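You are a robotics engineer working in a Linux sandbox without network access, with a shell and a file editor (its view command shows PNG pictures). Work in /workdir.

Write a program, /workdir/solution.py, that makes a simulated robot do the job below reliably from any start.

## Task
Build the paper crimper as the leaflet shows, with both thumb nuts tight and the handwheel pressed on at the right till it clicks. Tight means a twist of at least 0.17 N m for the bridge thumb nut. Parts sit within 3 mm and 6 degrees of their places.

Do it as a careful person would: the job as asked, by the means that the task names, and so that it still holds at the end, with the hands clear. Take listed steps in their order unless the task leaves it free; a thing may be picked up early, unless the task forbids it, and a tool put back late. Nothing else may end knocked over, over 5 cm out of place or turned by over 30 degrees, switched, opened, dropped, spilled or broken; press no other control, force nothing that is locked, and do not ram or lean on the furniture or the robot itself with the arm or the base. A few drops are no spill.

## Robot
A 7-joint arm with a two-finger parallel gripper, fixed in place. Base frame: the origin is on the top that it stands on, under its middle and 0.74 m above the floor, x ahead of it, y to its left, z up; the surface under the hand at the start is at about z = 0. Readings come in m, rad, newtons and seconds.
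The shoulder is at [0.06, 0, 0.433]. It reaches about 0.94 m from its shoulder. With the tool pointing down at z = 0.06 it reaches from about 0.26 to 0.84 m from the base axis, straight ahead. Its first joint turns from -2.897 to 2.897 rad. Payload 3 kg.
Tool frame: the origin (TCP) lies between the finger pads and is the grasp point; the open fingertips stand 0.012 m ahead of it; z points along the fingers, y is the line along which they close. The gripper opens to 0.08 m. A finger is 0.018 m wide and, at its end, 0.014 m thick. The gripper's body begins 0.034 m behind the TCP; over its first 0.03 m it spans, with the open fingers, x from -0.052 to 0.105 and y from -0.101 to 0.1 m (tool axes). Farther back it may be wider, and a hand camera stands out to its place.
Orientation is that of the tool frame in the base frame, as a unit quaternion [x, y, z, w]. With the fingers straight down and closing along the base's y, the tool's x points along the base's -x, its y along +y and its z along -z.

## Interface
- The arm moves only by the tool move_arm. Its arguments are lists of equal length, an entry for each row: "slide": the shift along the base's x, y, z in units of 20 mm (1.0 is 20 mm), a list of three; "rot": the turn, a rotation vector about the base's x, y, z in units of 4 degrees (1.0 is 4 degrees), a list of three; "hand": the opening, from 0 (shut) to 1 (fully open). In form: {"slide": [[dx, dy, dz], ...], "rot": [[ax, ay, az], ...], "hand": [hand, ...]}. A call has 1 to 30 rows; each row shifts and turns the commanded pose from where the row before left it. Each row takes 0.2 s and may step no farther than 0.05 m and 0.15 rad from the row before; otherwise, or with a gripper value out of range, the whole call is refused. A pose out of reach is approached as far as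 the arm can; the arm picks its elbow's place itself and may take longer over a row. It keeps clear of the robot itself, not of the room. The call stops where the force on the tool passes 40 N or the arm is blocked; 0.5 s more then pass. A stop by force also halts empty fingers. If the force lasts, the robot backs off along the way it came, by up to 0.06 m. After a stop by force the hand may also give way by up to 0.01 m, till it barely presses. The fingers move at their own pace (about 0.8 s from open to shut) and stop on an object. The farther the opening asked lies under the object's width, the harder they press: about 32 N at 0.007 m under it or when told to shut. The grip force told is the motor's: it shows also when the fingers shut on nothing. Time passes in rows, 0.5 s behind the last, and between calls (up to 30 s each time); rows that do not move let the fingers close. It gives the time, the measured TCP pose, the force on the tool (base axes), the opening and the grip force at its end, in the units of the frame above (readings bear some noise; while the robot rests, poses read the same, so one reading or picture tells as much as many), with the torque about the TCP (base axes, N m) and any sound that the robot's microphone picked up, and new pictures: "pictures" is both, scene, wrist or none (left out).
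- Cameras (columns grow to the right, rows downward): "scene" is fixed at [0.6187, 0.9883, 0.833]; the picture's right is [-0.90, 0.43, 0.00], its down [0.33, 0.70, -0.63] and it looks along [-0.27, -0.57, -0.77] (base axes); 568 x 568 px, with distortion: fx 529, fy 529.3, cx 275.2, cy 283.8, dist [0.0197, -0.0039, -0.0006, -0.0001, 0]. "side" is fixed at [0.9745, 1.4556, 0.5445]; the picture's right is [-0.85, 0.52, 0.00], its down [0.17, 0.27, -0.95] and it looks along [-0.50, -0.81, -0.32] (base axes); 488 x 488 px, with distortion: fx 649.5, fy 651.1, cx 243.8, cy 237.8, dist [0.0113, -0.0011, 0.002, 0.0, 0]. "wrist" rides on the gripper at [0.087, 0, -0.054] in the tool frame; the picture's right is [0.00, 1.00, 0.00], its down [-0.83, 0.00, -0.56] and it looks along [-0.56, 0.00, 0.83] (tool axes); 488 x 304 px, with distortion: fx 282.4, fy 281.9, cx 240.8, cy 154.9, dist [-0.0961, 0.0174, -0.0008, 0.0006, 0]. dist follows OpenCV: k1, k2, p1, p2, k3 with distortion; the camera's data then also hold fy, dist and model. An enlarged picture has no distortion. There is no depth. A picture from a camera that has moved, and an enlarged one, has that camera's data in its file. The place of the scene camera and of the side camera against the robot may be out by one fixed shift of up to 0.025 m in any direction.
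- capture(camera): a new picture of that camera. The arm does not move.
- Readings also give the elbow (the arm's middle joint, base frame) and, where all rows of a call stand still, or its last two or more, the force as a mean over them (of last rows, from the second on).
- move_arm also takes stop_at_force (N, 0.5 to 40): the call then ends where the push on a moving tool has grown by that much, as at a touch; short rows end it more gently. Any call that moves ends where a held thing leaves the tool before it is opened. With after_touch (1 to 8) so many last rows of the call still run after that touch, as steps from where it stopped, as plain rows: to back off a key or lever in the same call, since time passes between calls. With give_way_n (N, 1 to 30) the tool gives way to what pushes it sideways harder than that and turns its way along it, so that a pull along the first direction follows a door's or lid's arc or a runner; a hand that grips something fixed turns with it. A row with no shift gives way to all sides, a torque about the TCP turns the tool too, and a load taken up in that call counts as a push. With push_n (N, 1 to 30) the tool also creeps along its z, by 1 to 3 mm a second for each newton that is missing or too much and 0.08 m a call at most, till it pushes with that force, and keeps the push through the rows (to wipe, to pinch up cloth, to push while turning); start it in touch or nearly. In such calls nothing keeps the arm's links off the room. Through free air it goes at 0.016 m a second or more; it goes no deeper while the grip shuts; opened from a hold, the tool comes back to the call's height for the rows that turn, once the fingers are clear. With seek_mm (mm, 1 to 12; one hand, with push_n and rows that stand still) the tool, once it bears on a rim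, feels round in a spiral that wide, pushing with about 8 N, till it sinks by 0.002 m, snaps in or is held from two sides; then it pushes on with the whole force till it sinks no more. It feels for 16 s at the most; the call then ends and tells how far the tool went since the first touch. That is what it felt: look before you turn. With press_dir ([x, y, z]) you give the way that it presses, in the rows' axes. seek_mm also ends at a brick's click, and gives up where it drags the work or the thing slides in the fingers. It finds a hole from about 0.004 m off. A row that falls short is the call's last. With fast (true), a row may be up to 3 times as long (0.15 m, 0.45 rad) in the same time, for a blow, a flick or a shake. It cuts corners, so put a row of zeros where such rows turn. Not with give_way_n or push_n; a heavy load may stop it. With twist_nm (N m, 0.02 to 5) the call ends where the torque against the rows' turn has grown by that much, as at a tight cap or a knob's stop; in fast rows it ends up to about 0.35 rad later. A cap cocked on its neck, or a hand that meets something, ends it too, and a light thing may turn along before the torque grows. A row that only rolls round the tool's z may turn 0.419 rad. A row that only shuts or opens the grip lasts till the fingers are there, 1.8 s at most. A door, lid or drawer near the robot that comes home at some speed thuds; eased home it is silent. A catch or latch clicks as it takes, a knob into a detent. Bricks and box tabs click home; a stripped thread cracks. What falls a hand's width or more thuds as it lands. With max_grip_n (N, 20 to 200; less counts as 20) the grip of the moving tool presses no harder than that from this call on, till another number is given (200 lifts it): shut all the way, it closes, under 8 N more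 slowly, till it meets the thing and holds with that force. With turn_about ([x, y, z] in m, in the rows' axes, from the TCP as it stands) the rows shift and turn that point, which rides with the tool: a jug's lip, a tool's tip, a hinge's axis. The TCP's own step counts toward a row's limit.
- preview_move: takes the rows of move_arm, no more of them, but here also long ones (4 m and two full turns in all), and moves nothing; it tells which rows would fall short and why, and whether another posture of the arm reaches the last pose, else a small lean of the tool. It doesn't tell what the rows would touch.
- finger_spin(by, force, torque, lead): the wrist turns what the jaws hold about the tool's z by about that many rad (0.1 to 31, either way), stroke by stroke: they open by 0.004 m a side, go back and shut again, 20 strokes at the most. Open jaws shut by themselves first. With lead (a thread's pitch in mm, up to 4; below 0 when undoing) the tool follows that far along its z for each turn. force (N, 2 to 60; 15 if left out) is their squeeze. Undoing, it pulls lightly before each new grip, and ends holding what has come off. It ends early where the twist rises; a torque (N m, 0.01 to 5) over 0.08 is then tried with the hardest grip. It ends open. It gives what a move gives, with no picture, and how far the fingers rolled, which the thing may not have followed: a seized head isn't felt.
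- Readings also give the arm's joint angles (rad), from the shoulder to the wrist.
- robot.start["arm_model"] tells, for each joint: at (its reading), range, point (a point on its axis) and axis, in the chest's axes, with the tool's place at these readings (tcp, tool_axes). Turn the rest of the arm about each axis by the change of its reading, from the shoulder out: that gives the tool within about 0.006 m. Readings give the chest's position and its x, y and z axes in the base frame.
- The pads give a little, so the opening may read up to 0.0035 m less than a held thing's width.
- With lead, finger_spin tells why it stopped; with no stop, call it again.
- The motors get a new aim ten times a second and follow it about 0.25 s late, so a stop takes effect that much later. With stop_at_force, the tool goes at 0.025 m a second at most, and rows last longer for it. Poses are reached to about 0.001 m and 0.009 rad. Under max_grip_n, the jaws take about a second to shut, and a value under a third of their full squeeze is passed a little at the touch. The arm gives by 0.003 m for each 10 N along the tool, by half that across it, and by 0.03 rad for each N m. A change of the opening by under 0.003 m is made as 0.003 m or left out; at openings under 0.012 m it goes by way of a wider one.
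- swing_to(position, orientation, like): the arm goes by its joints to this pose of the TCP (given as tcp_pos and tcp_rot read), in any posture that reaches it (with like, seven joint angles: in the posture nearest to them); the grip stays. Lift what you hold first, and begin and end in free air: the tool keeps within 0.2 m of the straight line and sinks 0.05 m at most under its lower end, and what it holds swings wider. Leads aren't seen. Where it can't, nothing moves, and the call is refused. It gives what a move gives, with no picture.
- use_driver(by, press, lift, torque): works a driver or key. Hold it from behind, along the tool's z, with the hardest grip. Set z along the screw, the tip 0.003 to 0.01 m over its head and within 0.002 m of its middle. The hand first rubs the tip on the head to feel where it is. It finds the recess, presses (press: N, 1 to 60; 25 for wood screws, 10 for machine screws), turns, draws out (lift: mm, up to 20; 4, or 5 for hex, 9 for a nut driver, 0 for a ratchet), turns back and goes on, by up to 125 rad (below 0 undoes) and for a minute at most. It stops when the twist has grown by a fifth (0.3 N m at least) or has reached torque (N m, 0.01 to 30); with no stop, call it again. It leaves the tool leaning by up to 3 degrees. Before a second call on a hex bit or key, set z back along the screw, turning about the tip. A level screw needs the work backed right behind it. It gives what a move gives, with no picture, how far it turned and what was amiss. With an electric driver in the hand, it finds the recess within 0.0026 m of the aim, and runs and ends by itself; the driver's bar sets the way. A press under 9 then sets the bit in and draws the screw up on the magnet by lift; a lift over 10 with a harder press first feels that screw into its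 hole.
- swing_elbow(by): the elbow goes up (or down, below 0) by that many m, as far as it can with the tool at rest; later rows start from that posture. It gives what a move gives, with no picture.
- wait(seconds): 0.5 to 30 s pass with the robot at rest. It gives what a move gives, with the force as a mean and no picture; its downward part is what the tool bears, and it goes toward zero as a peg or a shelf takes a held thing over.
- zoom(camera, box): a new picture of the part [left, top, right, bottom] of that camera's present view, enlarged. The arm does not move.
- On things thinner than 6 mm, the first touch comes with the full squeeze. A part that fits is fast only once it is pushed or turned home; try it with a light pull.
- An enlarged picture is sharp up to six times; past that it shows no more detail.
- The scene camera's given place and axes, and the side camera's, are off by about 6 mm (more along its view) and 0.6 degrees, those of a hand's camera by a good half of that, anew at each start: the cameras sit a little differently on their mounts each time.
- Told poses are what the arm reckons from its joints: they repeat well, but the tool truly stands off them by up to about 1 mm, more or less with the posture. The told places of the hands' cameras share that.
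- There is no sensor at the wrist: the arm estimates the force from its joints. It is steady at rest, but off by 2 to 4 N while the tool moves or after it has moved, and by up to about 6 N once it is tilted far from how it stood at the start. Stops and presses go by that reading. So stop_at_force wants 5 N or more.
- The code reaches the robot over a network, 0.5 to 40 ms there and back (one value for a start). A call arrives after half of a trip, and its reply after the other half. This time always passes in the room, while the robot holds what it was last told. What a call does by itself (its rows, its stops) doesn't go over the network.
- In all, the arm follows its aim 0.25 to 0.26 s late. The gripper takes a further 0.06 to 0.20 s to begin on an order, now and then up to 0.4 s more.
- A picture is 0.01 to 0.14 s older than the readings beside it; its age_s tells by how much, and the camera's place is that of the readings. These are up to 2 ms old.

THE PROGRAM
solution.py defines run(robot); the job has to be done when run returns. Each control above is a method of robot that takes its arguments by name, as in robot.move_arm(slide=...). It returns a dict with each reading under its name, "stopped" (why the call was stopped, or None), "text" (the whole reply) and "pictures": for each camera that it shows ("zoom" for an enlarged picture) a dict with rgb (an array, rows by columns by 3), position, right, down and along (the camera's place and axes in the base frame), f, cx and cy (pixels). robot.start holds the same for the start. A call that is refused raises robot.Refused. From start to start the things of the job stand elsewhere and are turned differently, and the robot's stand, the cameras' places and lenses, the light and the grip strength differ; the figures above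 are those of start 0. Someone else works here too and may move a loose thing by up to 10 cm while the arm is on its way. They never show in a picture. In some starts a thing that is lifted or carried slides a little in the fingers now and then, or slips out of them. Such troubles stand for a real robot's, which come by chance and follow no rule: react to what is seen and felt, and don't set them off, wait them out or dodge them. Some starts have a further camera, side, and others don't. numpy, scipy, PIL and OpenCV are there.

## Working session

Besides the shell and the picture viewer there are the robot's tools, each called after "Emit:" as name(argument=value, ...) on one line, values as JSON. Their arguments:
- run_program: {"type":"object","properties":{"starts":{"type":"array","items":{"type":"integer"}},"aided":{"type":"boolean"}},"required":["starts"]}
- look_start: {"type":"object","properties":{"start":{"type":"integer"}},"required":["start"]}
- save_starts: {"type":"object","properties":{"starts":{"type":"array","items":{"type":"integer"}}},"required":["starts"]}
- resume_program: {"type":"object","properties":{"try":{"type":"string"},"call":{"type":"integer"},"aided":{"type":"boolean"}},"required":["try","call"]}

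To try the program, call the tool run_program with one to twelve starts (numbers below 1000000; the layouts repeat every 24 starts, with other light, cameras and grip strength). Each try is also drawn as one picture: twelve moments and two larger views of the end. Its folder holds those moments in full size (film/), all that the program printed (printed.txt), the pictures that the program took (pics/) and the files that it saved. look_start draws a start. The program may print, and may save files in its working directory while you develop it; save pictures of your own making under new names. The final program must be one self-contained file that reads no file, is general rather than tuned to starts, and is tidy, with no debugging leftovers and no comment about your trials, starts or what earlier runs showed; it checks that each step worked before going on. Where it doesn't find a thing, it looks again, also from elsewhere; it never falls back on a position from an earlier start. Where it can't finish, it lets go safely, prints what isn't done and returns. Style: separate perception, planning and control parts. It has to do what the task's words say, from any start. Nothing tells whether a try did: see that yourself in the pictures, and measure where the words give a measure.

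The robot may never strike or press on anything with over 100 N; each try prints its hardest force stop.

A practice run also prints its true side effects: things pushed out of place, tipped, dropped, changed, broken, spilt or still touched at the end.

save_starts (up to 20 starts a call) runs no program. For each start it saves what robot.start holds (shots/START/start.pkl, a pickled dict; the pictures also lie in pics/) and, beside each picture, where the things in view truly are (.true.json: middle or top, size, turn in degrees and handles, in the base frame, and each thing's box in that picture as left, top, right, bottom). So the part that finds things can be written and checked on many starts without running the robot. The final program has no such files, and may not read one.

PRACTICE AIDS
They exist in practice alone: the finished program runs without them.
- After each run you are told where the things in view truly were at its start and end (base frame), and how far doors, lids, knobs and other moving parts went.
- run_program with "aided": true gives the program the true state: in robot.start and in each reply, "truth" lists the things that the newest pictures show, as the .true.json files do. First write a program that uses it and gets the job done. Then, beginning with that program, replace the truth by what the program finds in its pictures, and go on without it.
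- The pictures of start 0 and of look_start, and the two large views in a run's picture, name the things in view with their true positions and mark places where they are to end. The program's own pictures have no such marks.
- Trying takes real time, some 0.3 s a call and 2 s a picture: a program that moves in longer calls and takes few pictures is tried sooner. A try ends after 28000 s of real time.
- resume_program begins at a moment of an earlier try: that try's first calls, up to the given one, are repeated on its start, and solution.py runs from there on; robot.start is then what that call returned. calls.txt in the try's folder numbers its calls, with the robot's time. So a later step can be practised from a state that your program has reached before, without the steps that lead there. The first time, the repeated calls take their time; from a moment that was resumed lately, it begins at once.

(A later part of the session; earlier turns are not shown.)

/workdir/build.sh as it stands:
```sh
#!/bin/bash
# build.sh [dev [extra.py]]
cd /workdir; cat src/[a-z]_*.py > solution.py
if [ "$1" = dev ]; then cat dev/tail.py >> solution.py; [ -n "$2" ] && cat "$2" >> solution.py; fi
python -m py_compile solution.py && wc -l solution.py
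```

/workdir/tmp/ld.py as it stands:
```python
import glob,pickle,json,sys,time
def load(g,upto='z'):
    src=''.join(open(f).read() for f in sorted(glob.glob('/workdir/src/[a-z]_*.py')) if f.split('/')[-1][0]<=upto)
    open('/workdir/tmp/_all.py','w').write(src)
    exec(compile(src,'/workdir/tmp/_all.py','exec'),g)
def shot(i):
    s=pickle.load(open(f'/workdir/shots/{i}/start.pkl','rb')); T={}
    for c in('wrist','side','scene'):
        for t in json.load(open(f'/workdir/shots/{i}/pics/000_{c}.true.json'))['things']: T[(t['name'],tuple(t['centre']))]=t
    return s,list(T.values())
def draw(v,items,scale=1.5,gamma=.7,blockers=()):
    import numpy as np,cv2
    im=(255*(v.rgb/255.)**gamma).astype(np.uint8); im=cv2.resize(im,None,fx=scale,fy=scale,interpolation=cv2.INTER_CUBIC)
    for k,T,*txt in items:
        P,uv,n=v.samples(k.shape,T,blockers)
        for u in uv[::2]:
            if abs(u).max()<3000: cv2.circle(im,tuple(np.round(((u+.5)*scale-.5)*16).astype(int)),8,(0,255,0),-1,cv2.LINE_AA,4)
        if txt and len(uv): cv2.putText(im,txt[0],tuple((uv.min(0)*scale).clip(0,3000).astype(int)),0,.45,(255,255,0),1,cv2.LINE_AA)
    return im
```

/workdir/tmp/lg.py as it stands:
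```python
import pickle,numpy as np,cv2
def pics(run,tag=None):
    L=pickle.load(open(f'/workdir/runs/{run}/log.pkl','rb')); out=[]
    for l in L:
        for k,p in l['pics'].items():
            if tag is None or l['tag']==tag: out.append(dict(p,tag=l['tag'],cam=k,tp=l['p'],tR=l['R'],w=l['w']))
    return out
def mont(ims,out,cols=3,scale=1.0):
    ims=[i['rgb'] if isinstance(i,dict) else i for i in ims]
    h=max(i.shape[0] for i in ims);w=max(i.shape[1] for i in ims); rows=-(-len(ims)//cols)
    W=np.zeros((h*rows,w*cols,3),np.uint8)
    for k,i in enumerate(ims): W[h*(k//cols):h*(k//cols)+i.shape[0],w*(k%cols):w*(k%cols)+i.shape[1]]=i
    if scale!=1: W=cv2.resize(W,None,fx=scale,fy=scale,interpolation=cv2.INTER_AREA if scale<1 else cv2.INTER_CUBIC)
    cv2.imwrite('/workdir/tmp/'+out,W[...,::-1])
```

```bash
cd /workdir; cat src/h_scout.py src/i_job.py
```

```text
# ================================================================================================
# Looking: perception that moves the arm
# ================================================================================================

SURE = 0.5                # the quality or support from which a close fit is believed


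class Scout:
    """Brings the cameras to bear, and keeps what is known of the bench up to date."""

    def __init__(self, robot, pilot):
        self.pilot, self.arm, self.world, self.planner = pilot, pilot.arm, pilot.world, pilot.planner
        self.eyes = Eyes(robot, self.arm.tool)

    def blockers(self, apart_from=None):
        tool, held = self.arm.tool, self.pilot.held
        blockers = self.world.blockers(apart_from)
        blockers += [(FINGER_BODY, tool @ finger) for finger in finger_poses(self.arm.opening)]
        if held not in (None, apart_from):
            blockers.append((held.kind.shape, tool @ held.pose))
        return blockers

    def close_up(self, points, margin):
        return self.eyes.close_up(self.arm.tool, points, margin)

    def park(self):
        """Takes the arm out of the scene camera's way, and clear of the work."""
        eye = self.eyes.lenses["scene"]["position"]
        self.pilot.travel(*self.planner.parking(self.arm.joints, np.array(eye)))

    def viewpoints(self, thing, distance):
        return self.planner.viewpoints(self.arm.joints, self.pilot.boxes(), self.eyes.mount, thing, distance)

    def circle(self, thing, distance, count):
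        """Shows a thing to the wrist camera from up to count sides, with a pause at each."""
        visited = []
        for tool in self.viewpoints(thing, distance)[:50]:
            fresh = len(visited) < count and all(apart(tool, other)[1] > 50 for other in visited)
            if fresh and self.pilot.try_travel(tool):
                visited.append(tool)
                yield tool

    # -- The cameras and the frame -----------------------------------------------------------------

    def prepare(self):
        """Finds the bench, the frame and the parts, and learns how the cameras really sit."""
        world = self.world
        if world.mat is not None:
            self.park()
        first = self.eyes.whole("scene")
        world.read_bench(first)
        if not world.read_frame(first, spots_on(world.mat, 0.12, search_step(FRAME)), 0.03):
            raise Setback("the frame isn't seen")
        first_seen = world.frame.pose
        self.find_frame()
        self.calibrate_wrist()
        self.park()
        whole, sharp = self.calibrate_scene(first_seen)
        world.read_bench(whole)
        world.read_all_parts(sharp)
        world.read_bare_places(sharp)

    def find_frame(self):
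        """Finds the frame with the wrist camera, near where it was or where the scene shows it."""
        world = self.world
        world.frame.doubt = 0.03
        for second_try in (False, True):
            if second_try:
                self.park()
                world.read_frame(self.eyes.whole("scene"), spots_on(world.mat, 0.12, search_step(FRAME)), 0.03)
            for _ in self.circle(world.frame, 0.32, 2):
                spots = spots_around(world.frame.middle, 0.13, FRAME)
                if world.read_frame(self.eyes.whole("wrist"), spots, 3 * MM):
                    return
        raise Setback("the frame isn't found")

    def measure_frame(self):
        """Looks where the frame stands exactly."""
        frame = self.world.frame
        if frame.doubt:
            frame.pose = pose((*frame.pose[:2, 3], MAT_TOP)) @ turned(UP, heading(frame.pose[:3, 0]))
        view = self.close_up(frame.corners, 0)
        prior = stiffness((3, 3, 0.4), (0.15, 0.15, 1.5))
        found = refit_frame(view, frame.kind, frame.pose, prior, self.blockers(frame), 3 * MM + frame.doubt)
        if found.support < 0.4:
            frame.doubt = 0.03
            raise Setback("the frame isn't where it was")
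        frame.pose, frame.doubt = found.pose, 0.0

    def calibrate_wrist(self):
        """Learns how the wrist camera really sits, from looks at the frame from several sides."""
        frame = self.world.frame
        choices = self.viewpoints(frame, 0.23)[:45]
        chosen = choices[:1]
        while 0 < len(chosen) < 5:
            chosen.append(max(choices, key=lambda tool: min(apart(tool, other)[1] for other in chosen)))
        rolls = self.planner.kinematics.solve(np.array(chosen))[0][:, 6]
        order = np.argsort(rolls * np.sign(rolls.mean() - self.arm.joints[6]))
        sightings = []
        for _ in filter(self.pilot.try_travel, (chosen[index] for index in order)):
            view = self.close_up(frame.corners, 5 * MM)
            found = refit_frame(view, frame.kind, frame.pose, stiffness((8, 8, 8), (2, 2, 2)),
                                self.blockers(frame), 9 * MM)
            if found.quality < SURE:
                raise Setback("the frame isn't where it was")
            sightings.append((view, 0, found))
        if len(sightings) < 3:
            raise Setback("the frame can't be seen from enough sides")
        level = pose((*frame.pose[:2, 3], MAT_TOP)) @ turned(UP, heading(frame.pose[:3, 0]))
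        correction, (frame.pose,) = calibrate(
            sightings, [(level, stiffness((20, 20, 1), (0.2, 0.2, 5)))],
            stiffness((3, 3, 3), (0.5, 0.5, 0.5)), (0.3 * MM, 1e-3))
        self.eyes.corrections["wrist"] = self.eyes.corrections["wrist"] @ correction
        frame.doubt = 0.0

    def scene_views(self):
        """The scene camera's picture, as it comes and sharpened over the mat."""
        whole = self.eyes.whole("scene")
        spots = np.insert(spots_on(self.world.mat, 0.06, 0.02), 2, 0.02, axis=1)
        return whole, self.eyes.mosaic("scene", whole, spots)

    def calibrate_scene(self, first_seen):
        """Learns how the scene camera really sits, from the frame and the mat. Gives its views."""
        whole, sharp = self.scene_views()
        free = stiffness((50, 50, 50), (2, 2, 2))
        frame, mat = fit([sharp], FRAME, first_seen, free, slack=6 * MM), find_mat(whole)
        if frame.quality < 0.4 or mat is None:
            raise Setback("the frame isn't where it was")
        sightings = [(sharp, 0, frame), (whole, 1, fit([whole], MAT, mat, free, slack=0.02))]
        things = [(self.world.frame.pose, stiffness((0.5, 0.5, 0.5), (0.1, 0.1, 0.3))),
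                  (mat, stiffness((100, 100, 0.3), (0.05, 0.05, 5)))]
        correction, _ = calibrate(sightings, things, stiffness((20, 20, 20), (0.7, 0.7, 0.7)), (1e-4, 1e-4))
        self.eyes.corrections["scene"] = self.eyes.corrections["scene"] @ correction
        sharp.camera = whole.camera = whole.camera @ correction
        return whole, sharp

    # -- The parts -------------------------------------------------------------------------------

    def survey(self):
        self.park()
        sharp = self.scene_views()[1]
        self.world.read_all_parts(sharp)
        self.world.read_bare_places(sharp)

    def look_further(self, kind):
        """Looks for parts of a kind in ever more thorough ways, with a pause after each."""
        world, lost_at = self.world, self.world.stray
        if lost_at is None:
            yield
            lost_at = world.frame.middle if world.stray is None else world.stray
        self.survey()
        yield
        world.ruled_out.clear()
        places = carry(world.mat, grid(spread(0.44, 0.22), spread(0.18, 0.18), [0]))
        places = [world.frame.pose[:3, 3], *places]
        for place in sorted(places, key=lambda place: np.linalg.norm((place - lost_at)[:2])):
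            on_frame = np.linalg.norm((place - world.frame.middle)[:2]) < 0.03
            target = world.frame if on_frame else Thing(kind, pose(place + 0.02 * UP))
            for _ in self.circle(target, 0.3, 3 if on_frame else 1):
                view = self.eyes.whole("wrist")
                world.read_parts(view, kind, spots_around(place, 0.2, kind))
                if on_frame:
                    world.read_parts(view, kind, spots_around(place, 0.1, kind), MAT_TOP + FRAME_FLOOR)
                yield

    def locate(self, kind):
        """Finds a part of this kind. Gives it, and a close view of it."""
        for _ in self.look_further(kind):
            for thing in self.world.leads(kind):
                view = self.inspect(thing)
                if view is not None:
                    return thing, view
        raise Setback(f"no {kind.name} is found")

    def inspect(self, thing):
        """Looks closely at a loose part. Gives the view, or None if the part isn't there."""
        kind, floors = thing.kind, self.world.floors(thing)
        for _ in self.circle(thing, max(0.17, 2.8 * kind.shape.radius), 2):
            view, blockers = self.close_up(thing.corners, 0.03), self.blockers(thing)
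            fits = search(view, kind, spots_around(thing.middle, 0.022, kind), blockers)
            guesses = [thing.pose] + [found.pose for found in fits
                                      if max(kind.mismatch(found.pose, thing.pose) / np.array([3 * MM, 8])) > 1]
            found = max((refit_loose([view], kind, guess, floors, blockers) for guess in guesses),
                        key=lambda found: found.quality + 0.08 * (kind.tilt(found.pose) < 25))
            if found.quality > SURE:
                thing.pose, thing.doubt = found.pose, 0.0
                return view
        self.world.rule_out(thing)
        return None

    def review(self, thing, view):
        """Looks at an inspected part once more from where the hand is, and refines its pose."""
        kind, blockers = thing.kind, self.blockers(thing)
        second = self.close_up(thing.corners, 0.012)
        found = refit_loose([view, second], kind, thing.pose, self.world.floors(thing), blockers)
        if agreement([second], kind, found.pose, blockers)[0] < 0.4:
            raise Setback(f"the {kind.name} isn't where it was")
        thing.pose = found.pose

    def measure_held(self):
        """Looks how the part sits in the jaws, and tells whether that could be made out."""
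        held, tool = self.pilot.held, self.arm.tool
        view = self.close_up(carry(tool, held.corners), 8 * MM)
        found = refit_held(view, held.kind, tool, held.pose, self.blockers(held))
        if found.quality > 0.35:
            held.pose = inverse(tool) @ found.pose
        return found.quality > 0.35

    def in_seat(self, step):
        """Looks whether a step's part is in its seat. One that sticks short of it counts as loose."""
        world = self.world
        part = Thing(step.kind, world.frame.pose @ step.seat)
        stuck = []
        for _ in itertools.chain([None], self.circle(part, 0.17, 3)):
            view = self.close_up(part.corners, 0.015)
            found = refit_seated(view, step, world.frame.pose, self.blockers())
            if found.quality > SURE and found.seen > 0.15:
                distance, angle = step.kind.mismatch(found.pose, part.pose)
                if distance < 2.5 * MM and angle < 5:
                    return True
                stuck.append(Thing(step.kind, found.pose, 2.0))
        world.loose += stuck[-1:]
        return False


# ================================================================================================
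# The job
# ================================================================================================

ATTEMPTS = 8
FEELERS = [(0, 0), (0, 0), (0.8, 0), (-0.8, 0), (0, 0.8), (0, -0.8)]    # mm aside, after a jam
THREAD_PITCH = 1.0 * MM
FREE_TURN = 28            # rad for which a nut runs freely at the least
NUT_TWIST = 0.35          # N m: twice what is asked for, as the arm feels a twist only roughly
WHEEL_PUSH = 33           # N


class Builder:
    """Does the leaflet's steps, looking before and after each move that matters."""

    def __init__(self, robot):
        self.arm, self.world = Arm(robot), World()
        self.planner = Planner(robot.start, self.world)
        self.pilot = Pilot(self.arm, self.world, self.planner)
        self.scout = Scout(robot, self.pilot)

    # -- Taking parts up and putting them down -----------------------------------------------------

    def approach(self, thing, view, plan):
        """Goes to the stand-off of one of the picks that plan gives, and gives that pick or None."""
        kind = thing.kind
        for _ in range(3):
            pick = next((pick for pick in itertools.islice(plan(thing), 8)
                         if self.pilot.try_travel(pick.stand_off)
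                         and self.arm.can_reach(pick.tool, pick.lifted)), None)
            if pick is None:
                return None
            self.scout.review(thing, view)
            placing = kind.nearest(straightened(kind, thing.pose), pick.tool @ pick.in_hand)
            refined = replace(pick, tool=placing @ inverse(pick.in_hand))
            distance, angle = apart(pick.tool, refined.tool)
            if distance < 2 * MM and angle < 3:
                return refined
        raise Setback(f"the {kind.name} can't be made out well enough")

    def take(self, thing, pick):
        """From the stand-off: closes in, grips and lifts."""
        arm, kind = self.arm, thing.kind
        arm.grip(pick.width + PLAY)
        self.pilot.check(arm.glide(pick.tool @ pose((0, 0, -0.035)), stop_at_force=15))
        arrived = arm.glide(pick.tool, step=5 * MM, stop_at_force=9)
        if arrived:
            arm.settle(pick.tool)
            arm.grip(0)
        if not arrived or not -4.5 * MM < arm.opening - pick.width < 1.5 * MM:
            self.planner.failures.append(pick.tool)
            self.world.stray = thing.middle
            arm.grip(min(max(arm.opening, pick.width) + PLAY, FULL_OPENING))
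            arm.glide(pick.stand_off)
            raise Setback(f"the jaws didn't get round the {kind.name}")
        self.world.loose.remove(thing)
        self.pilot.held, self.pilot.width = Thing(kind, pick.in_hand), pick.width
        self.pilot.check(arm.glide(pick.lifted, step=6 * MM))

    def let_go(self):
        self.arm.grip(self.pilot.width + PLAY)
        self.pilot.held = None

    def put_down(self):
        """Sets the held part on a bare place of the mat, if it can so that it is gripped better."""
        arm, held, width = self.arm, self.pilot.held, self.pilot.width
        self.scout.measure_held()
        here = Thing(held.kind, arm.tool @ held.pose)
        landing = (self.planner.resting(here, held.pose, width, False)
                   or self.planner.resting(here, held.pose, width, True)
                   or next(map(tuple, self.planner.restings(here, held.pose, width, True)), None))
        if landing is None:
            raise Setback(f"there is no place for the {held.kind.name}")
        release, rest = landing
        tool = release @ inverse(held.pose)
        self.pilot.travel(shifted(tool, UP * 0.03))
        self.scout.measure_held()
        placing = tool @ held.pose
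        height = placing[2, 3] - held.kind.depth(placing[2, :3]) - MAT_TOP
        arm.glide(shifted(tool, -UP * (height + 0.7 * MM)), step=2 * MM, stop_at_force=7)
        self.pilot.check()
        self.let_go()
        self.world.loose.append(Thing(held.kind, rest, 2.0, 3 * MM))
        self.pilot.retreat()

    def restage(self, thing, view):
        """Moves a loose part to a better place, if it can. Tells whether it did."""
        pick = self.approach(thing, view, self.planner.staging_picks)
        if pick is not None:
            self.take(thing, pick)
            self.put_down()
        return pick is not None

    def fetch(self, step):
        """Gets the step's part into the jaws, with a grip that lets it go into its seat."""
        for _ in range(6):
            thing, view = self.scout.locate(step.kind)
            pick = self.approach(thing, view, lambda part: self.planner.direct_picks(part, step))
            if pick is not None:
                return self.take(thing, pick)
            if self.restage(thing, view):
                continue
            other = self.planner.hindrance(thing, step)
            if other is None:
                break
            was_doubtful, view = other.doubt, self.scout.inspect(other)
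            if view is not None and not was_doubtful and not self.restage(other, view):
                break
        thing.quality /= 2
        raise Setback(f"the {step.kind.name} can't be gripped")

    # -- Setting parts in ------------------------------------------------------------------------

    def aim(self, station):
        """The tool pose that puts the held part at this pose in the frame."""
        return self.world.frame.pose @ station @ inverse(self.pilot.held.pose)

    def stations_for_grip(self, step):
        """The held part's way into its seat. Where its grip allows none, it is put down."""
        seat = self.planner.seating(step, self.pilot.held.pose, self.pilot.width, self.arm.joints)
        if seat is None:
            self.put_down()
            raise Setback(f"the {step.kind.name} needs another grip")
        return step.stations(seat)

    def take_bearings(self, step):
        """Looks at the held part and the frame, and makes sure that the grip still does."""
        before = self.pilot.held.pose
        if not self.scout.measure_held():
            self.put_down()
            raise Setback(f"the {step.kind.name} can't be made out in the jaws")
        self.scout.measure_frame()
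        distance, angle = apart(before, self.pilot.held.pose)
        if distance > 1.5 * MM or angle > 2:
            self.stations_for_grip(step)

    def line_up(self, step, station):
        """Brings the held part to a pose in the frame, by sight."""
        for _ in range(4):
            self.take_bearings(step)
            distance, angle = apart(self.aim(station), self.arm.tool)
            self.pilot.check(self.arm.settle(self.aim(station)))
            if distance < 1.5 * MM and angle < 1.5:
                return
        raise Setback(f"the {step.kind.name} doesn't keep still in the jaws")

    def set_in(self, step):
        """Brings the held part over the frame and feels it into its place."""
        arm = self.arm
        *halts, end = self.stations_for_grip(step)
        self.pilot.travel(self.aim(halts[0]))
        self.take_bearings(step)
        self.pilot.check(arm.glide(*map(self.aim, halts), stop_at_force=20))
        sideways = np.eye(3)[np.abs(step.outward) < 0.5]
        for feeler in FEELERS:
            entry = at_mm(*feeler @ sideways) @ halts[-1]
            self.line_up(step, entry)
            if self.enter(step, end):
                return
            self.pilot.check(arm.glide(self.aim(entry), step=4 * MM))
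        self.pilot.check(arm.glide(*map(self.aim, halts[::-1])))
        self.put_down()
        raise Setback(f"the {step.kind.name} jams")

    def enter(self, step, end):
        """Slides the held part along the last of its way. Tells whether it got there."""
        if step.kind is WHEEL:
            return self.press_on(step, end)
        goal = self.aim(end)
        self.arm.glide(goal, step=1.6 * MM, stop_at_force=8 if step.kind is NUT else 14)
        self.pilot.check()
        return apart(self.arm.tool, goal)[0] < 2 * MM

    def press_on(self, step, end):
        """Presses the held wheel onto its shaft. Tells whether it clicked."""
        self.arm.glide(self.aim(at_mm(x=-8) @ end), step=MM, stop_at_force=WHEEL_PUSH)
        self.pilot.check()
        return "click" in self.arm.heard

    def tighten(self, step):
        """Starts the held nut on its thread, and turns it down stroke by stroke till it is tight."""
        arm = self.arm
        stud = self.world.frame.pose @ step.seat
        wound_up = (pose(stud[:3, 3] + UP * (FINGERTIP + 2.3 * MM))
                    @ turned(UP, heading(arm.tool[:3, 1]) - 90) @ POINTING_DOWN)
        turns = [pose(-UP * THREAD_PITCH * angle / (2 * np.pi), -UP * angle)
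                 for angle in np.arange(1, 28) * 0.14]
        arm.follow([stud @ turn @ inverse(stud) @ arm.tool for turn in turns], twist_nm=NUT_TWIST)
        total, stalls = 0.0, 0
        for _ in range(18):
            stalled = "torque" in str(arm.stopped)
            self.let_go()
            turn = (difference(wound_up, arm.tool)[3:] @ -UP + 0.5) % (2 * np.pi) - 0.5
            total += turn
            stalls = 0 if not stalled else stalls + 1 if turn < 1 else 1
            if stalls == 2 and total > FREE_TURN:
                return
            self.pilot.check(arm.roll(-turn, 0.4) and arm.settle(wound_up))
            arm.grip(0)
            if abs(arm.opening - self.pilot.width) > 4 * MM:
                break
            arm.roll(STROKE, 0.4 if total < FREE_TURN - STROKE else 0.145, twist_nm=NUT_TWIST)
        self.let_go()
        raise Setback("the thumb nut doesn't come tight")

    def install(self, step):
        self.set_in(step)
        if step.kind is NUT:
            self.tighten(step)
        self.let_go()
        way = (step.way[::-1] - step.outward * step.short) @ self.world.frame.pose[:3, :3].T * MM
        self.pilot.check(self.arm.glide(*[shifted(self.arm.tool, shift) for shift in way]))
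        if not self.scout.in_seat(step):
            raise Setback(f"the {step.kind.name} isn't in its seat")

    # -- The whole -------------------------------------------------------------------------------

    def do(self, step):
        if self.world.frame.doubt:
            self.scout.find_frame()
        if self.pilot.held is not None and self.pilot.held.kind is not step.kind:
            self.put_down()
        if self.pilot.held is None:
            self.fetch(step)
        self.install(step)
        self.world.note_step_done()

    def build(self):
        persist(self.scout.prepare)
        for step in STEPS:
            persist(self.do, step)

    def finish(self):
        """Leaves the hand empty and clear of the work."""
        if self.pilot.held is not None:
            self.put_down()
        if self.world.mat is not None:
            self.scout.park()


def persist(action, *arguments):
    """Tries an action again after a setback, and passes the last one on."""
    for attempts_left in reversed(range(ATTEMPTS)):
        try:
            return action(*arguments)
        except Setback as setback:
            print(f"Setback: {setback}.")
            if not attempts_left:
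                raise


def run(robot):
    builder = Builder(robot)
    with suppress(Setback):
        builder.build()
    with suppress(Setback):
        persist(builder.finish)
    left = [step.kind.name for step in STEPS[builder.world.done:]]
    print(f"Not fitted: {', '.join(left)}." if left else "The paper crimper is built.")
```

```bash
cd /workdir; ./build.sh dev; cat dt; cat tmp/dv.py
```

```text
2422 solution.py
#!/bin/bash
# dt RUN [width]
cut -c1-${2:-200} $(ls -d /workdir/runs/$(printf %03d $1)_* | tail -1)/dev.txt | grep -v "^ [ A-Z]*File\|^     "
import os; os.environ['OMP_NUM_THREADS']='1'; os.environ['OPENBLAS_NUM_THREADS']='1'
import glob,sys
from ld import draw,shot
from lg import mont
_src=''.join(open(f).read() for f in sorted(glob.glob('/workdir/src/[a-z]_*.py')))+open('/workdir/dev/tail.py').read()
open('/workdir/tmp/_all.py','w').write(_src); exec(compile(_src,'/workdir/tmp/_all.py','exec'))
def rd(r):
    return sorted(glob.glob(f'/workdir/runs/{int(r):03d}_*' if str(r).isdigit() else f'/workdir/runs/*{r}'))[-1]
def state(r,n=None):
    fs=sorted(glob.glob(rd(r)+'/state_*.pkl'),key=lambda f:int(f.split('_')[-1][:-4]))
    return undump(fs[-1] if n is None else rd(r)+f'/state_{n}.pkl')
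def fits(r): return undump(rd(r)+'/fits.pkl')
def show(r,idx,cols=3,scale=1.0,gamma=.7):
    F=fits(r); ims=[]
    for i in idx:
        name,views,kind,T,B,a=F[i]; im=draw(views[-1],[(kind,T)],scale,gamma,B); cv2.putText(im,f'{i} {name[6:]}',(3,15),0,.5,(255,255,0)); ims.append(im)
    mont(ims,'a.png',cols)
if __name__=='__main__': show(sys.argv[1],list(map(int,sys.argv[2:])))
```

Emit:
run_program(starts=[6])

```text
start 6: the program ran to its end; ended at 914 s after 586 calls; force stops 0; side effects: crimp wheel is still touched; picture: runs/021_start6/film.png
truly, at the start (base frame, m): paper crimper frame middle [0.481, 0.141, 0.064], turned 94.0 degrees; silver drive roller middle [0.592, 0.366, 0.024], turned -55.0 degrees; gold top roller middle [0.276, 0.05, 0.024], turned -44.0 degrees; white bearing block middle [0.308, -0.097, 0.02], turned -11.0 degrees; black pressure block middle [0.266, -0.032, 0.014], turned 51.0 degrees; white bearing block middle [0.677, 0.278, 0.02], turned -45.0 degrees; black pressure block middle [0.788, 0.344, 0.014], turned -174.0 degrees; silver bridge middle [0.424, -0.071, 0.017], turned 45.0 degrees; black feed plate middle [0.686, 0.191, 0.02], turned 45.0 degrees; bridge thumb nut middle [0.251, -0.091, 0.012], turned -86.0 degrees; bridge thumb nut middle [0.636, 0.332, 0.012], turned -44.0 degrees; black handwheel middle [0.761, 0.266, 0.034], turned -136.0 degrees; paper crimper leaflet middle [0.312, 0.365, 0.133], turned 53.0 degrees; blue project board middle [0.509, 0.127, 0.011], turned 45.0 degrees
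truly, at the end (base frame, m): paper crimper frame middle [0.481, 0.141, 0.064], turned 94.0 degrees; silver drive roller middle [0.463, 0.147, 0.056], turned 4.0 degrees; gold top roller middle [0.465, 0.14, 0.084], turned 4.0 degrees; white bearing block middle [0.468, 0.089, 0.076], turned 94.0 degrees; black pressure block middle [0.468, 0.089, 0.098], turned 94.0 degrees; white bearing block middle [0.46, 0.191, 0.076], turned -86.0 degrees; black pressure block middle [0.46, 0.19, 0.098], turned 94.0 degrees; silver bridge middle [0.464, 0.14, 0.11], turned 93.0 degrees; black feed plate middle [0.514, 0.143, 0.063], turned -86.0 degrees; bridge thumb nut middle [0.487, 0.09, 0.119], turned -23.0 degrees; bridge thumb nut middle [0.441, 0.189, 0.119], turned 17.0 degrees; black handwheel middle [0.456, 0.235, 0.057], turned 4.0 degrees; blue project board middle [0.51, 0.128, 0.011], turned 45.0 degrees; paper crimper leaflet middle [0.312, 0.365, 0.133], turned 53.0 degrees
Setback: the black pressure block jams.
Setback: the thumb nut can't be gripped.
Setback: the thumb nut can't be gripped.
Setback: the thumb nut can't be gripped.
Setback: the thumb nut can't be gripped.
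Setback: the thumb nut can't be gripped.
Setback: the thumb nut can't be gripped.
Setback: the thumb nut can't be gripped.
Setback: there is no clear way.
Setback: there is no clear way.
Setback: there is no clear way.
Setback: there is no clear way.
Setback: there is no clear way.
Setback: there is no clear way.
Setback: there is no clear way.
Setback: there is no clear way.
Setback: there is no clear way.
Setback: there is no clear way.
Setback: there is no clear way.
Setback: there is no clear way.
Setback: there is no clear way.
Setback: there is no clear way.
Setback: there is no clear way.
Setback: there is no clear way.
Not fitted: handwheel.
calls 586 sim 904.3 cpu 171 wall 1287
```

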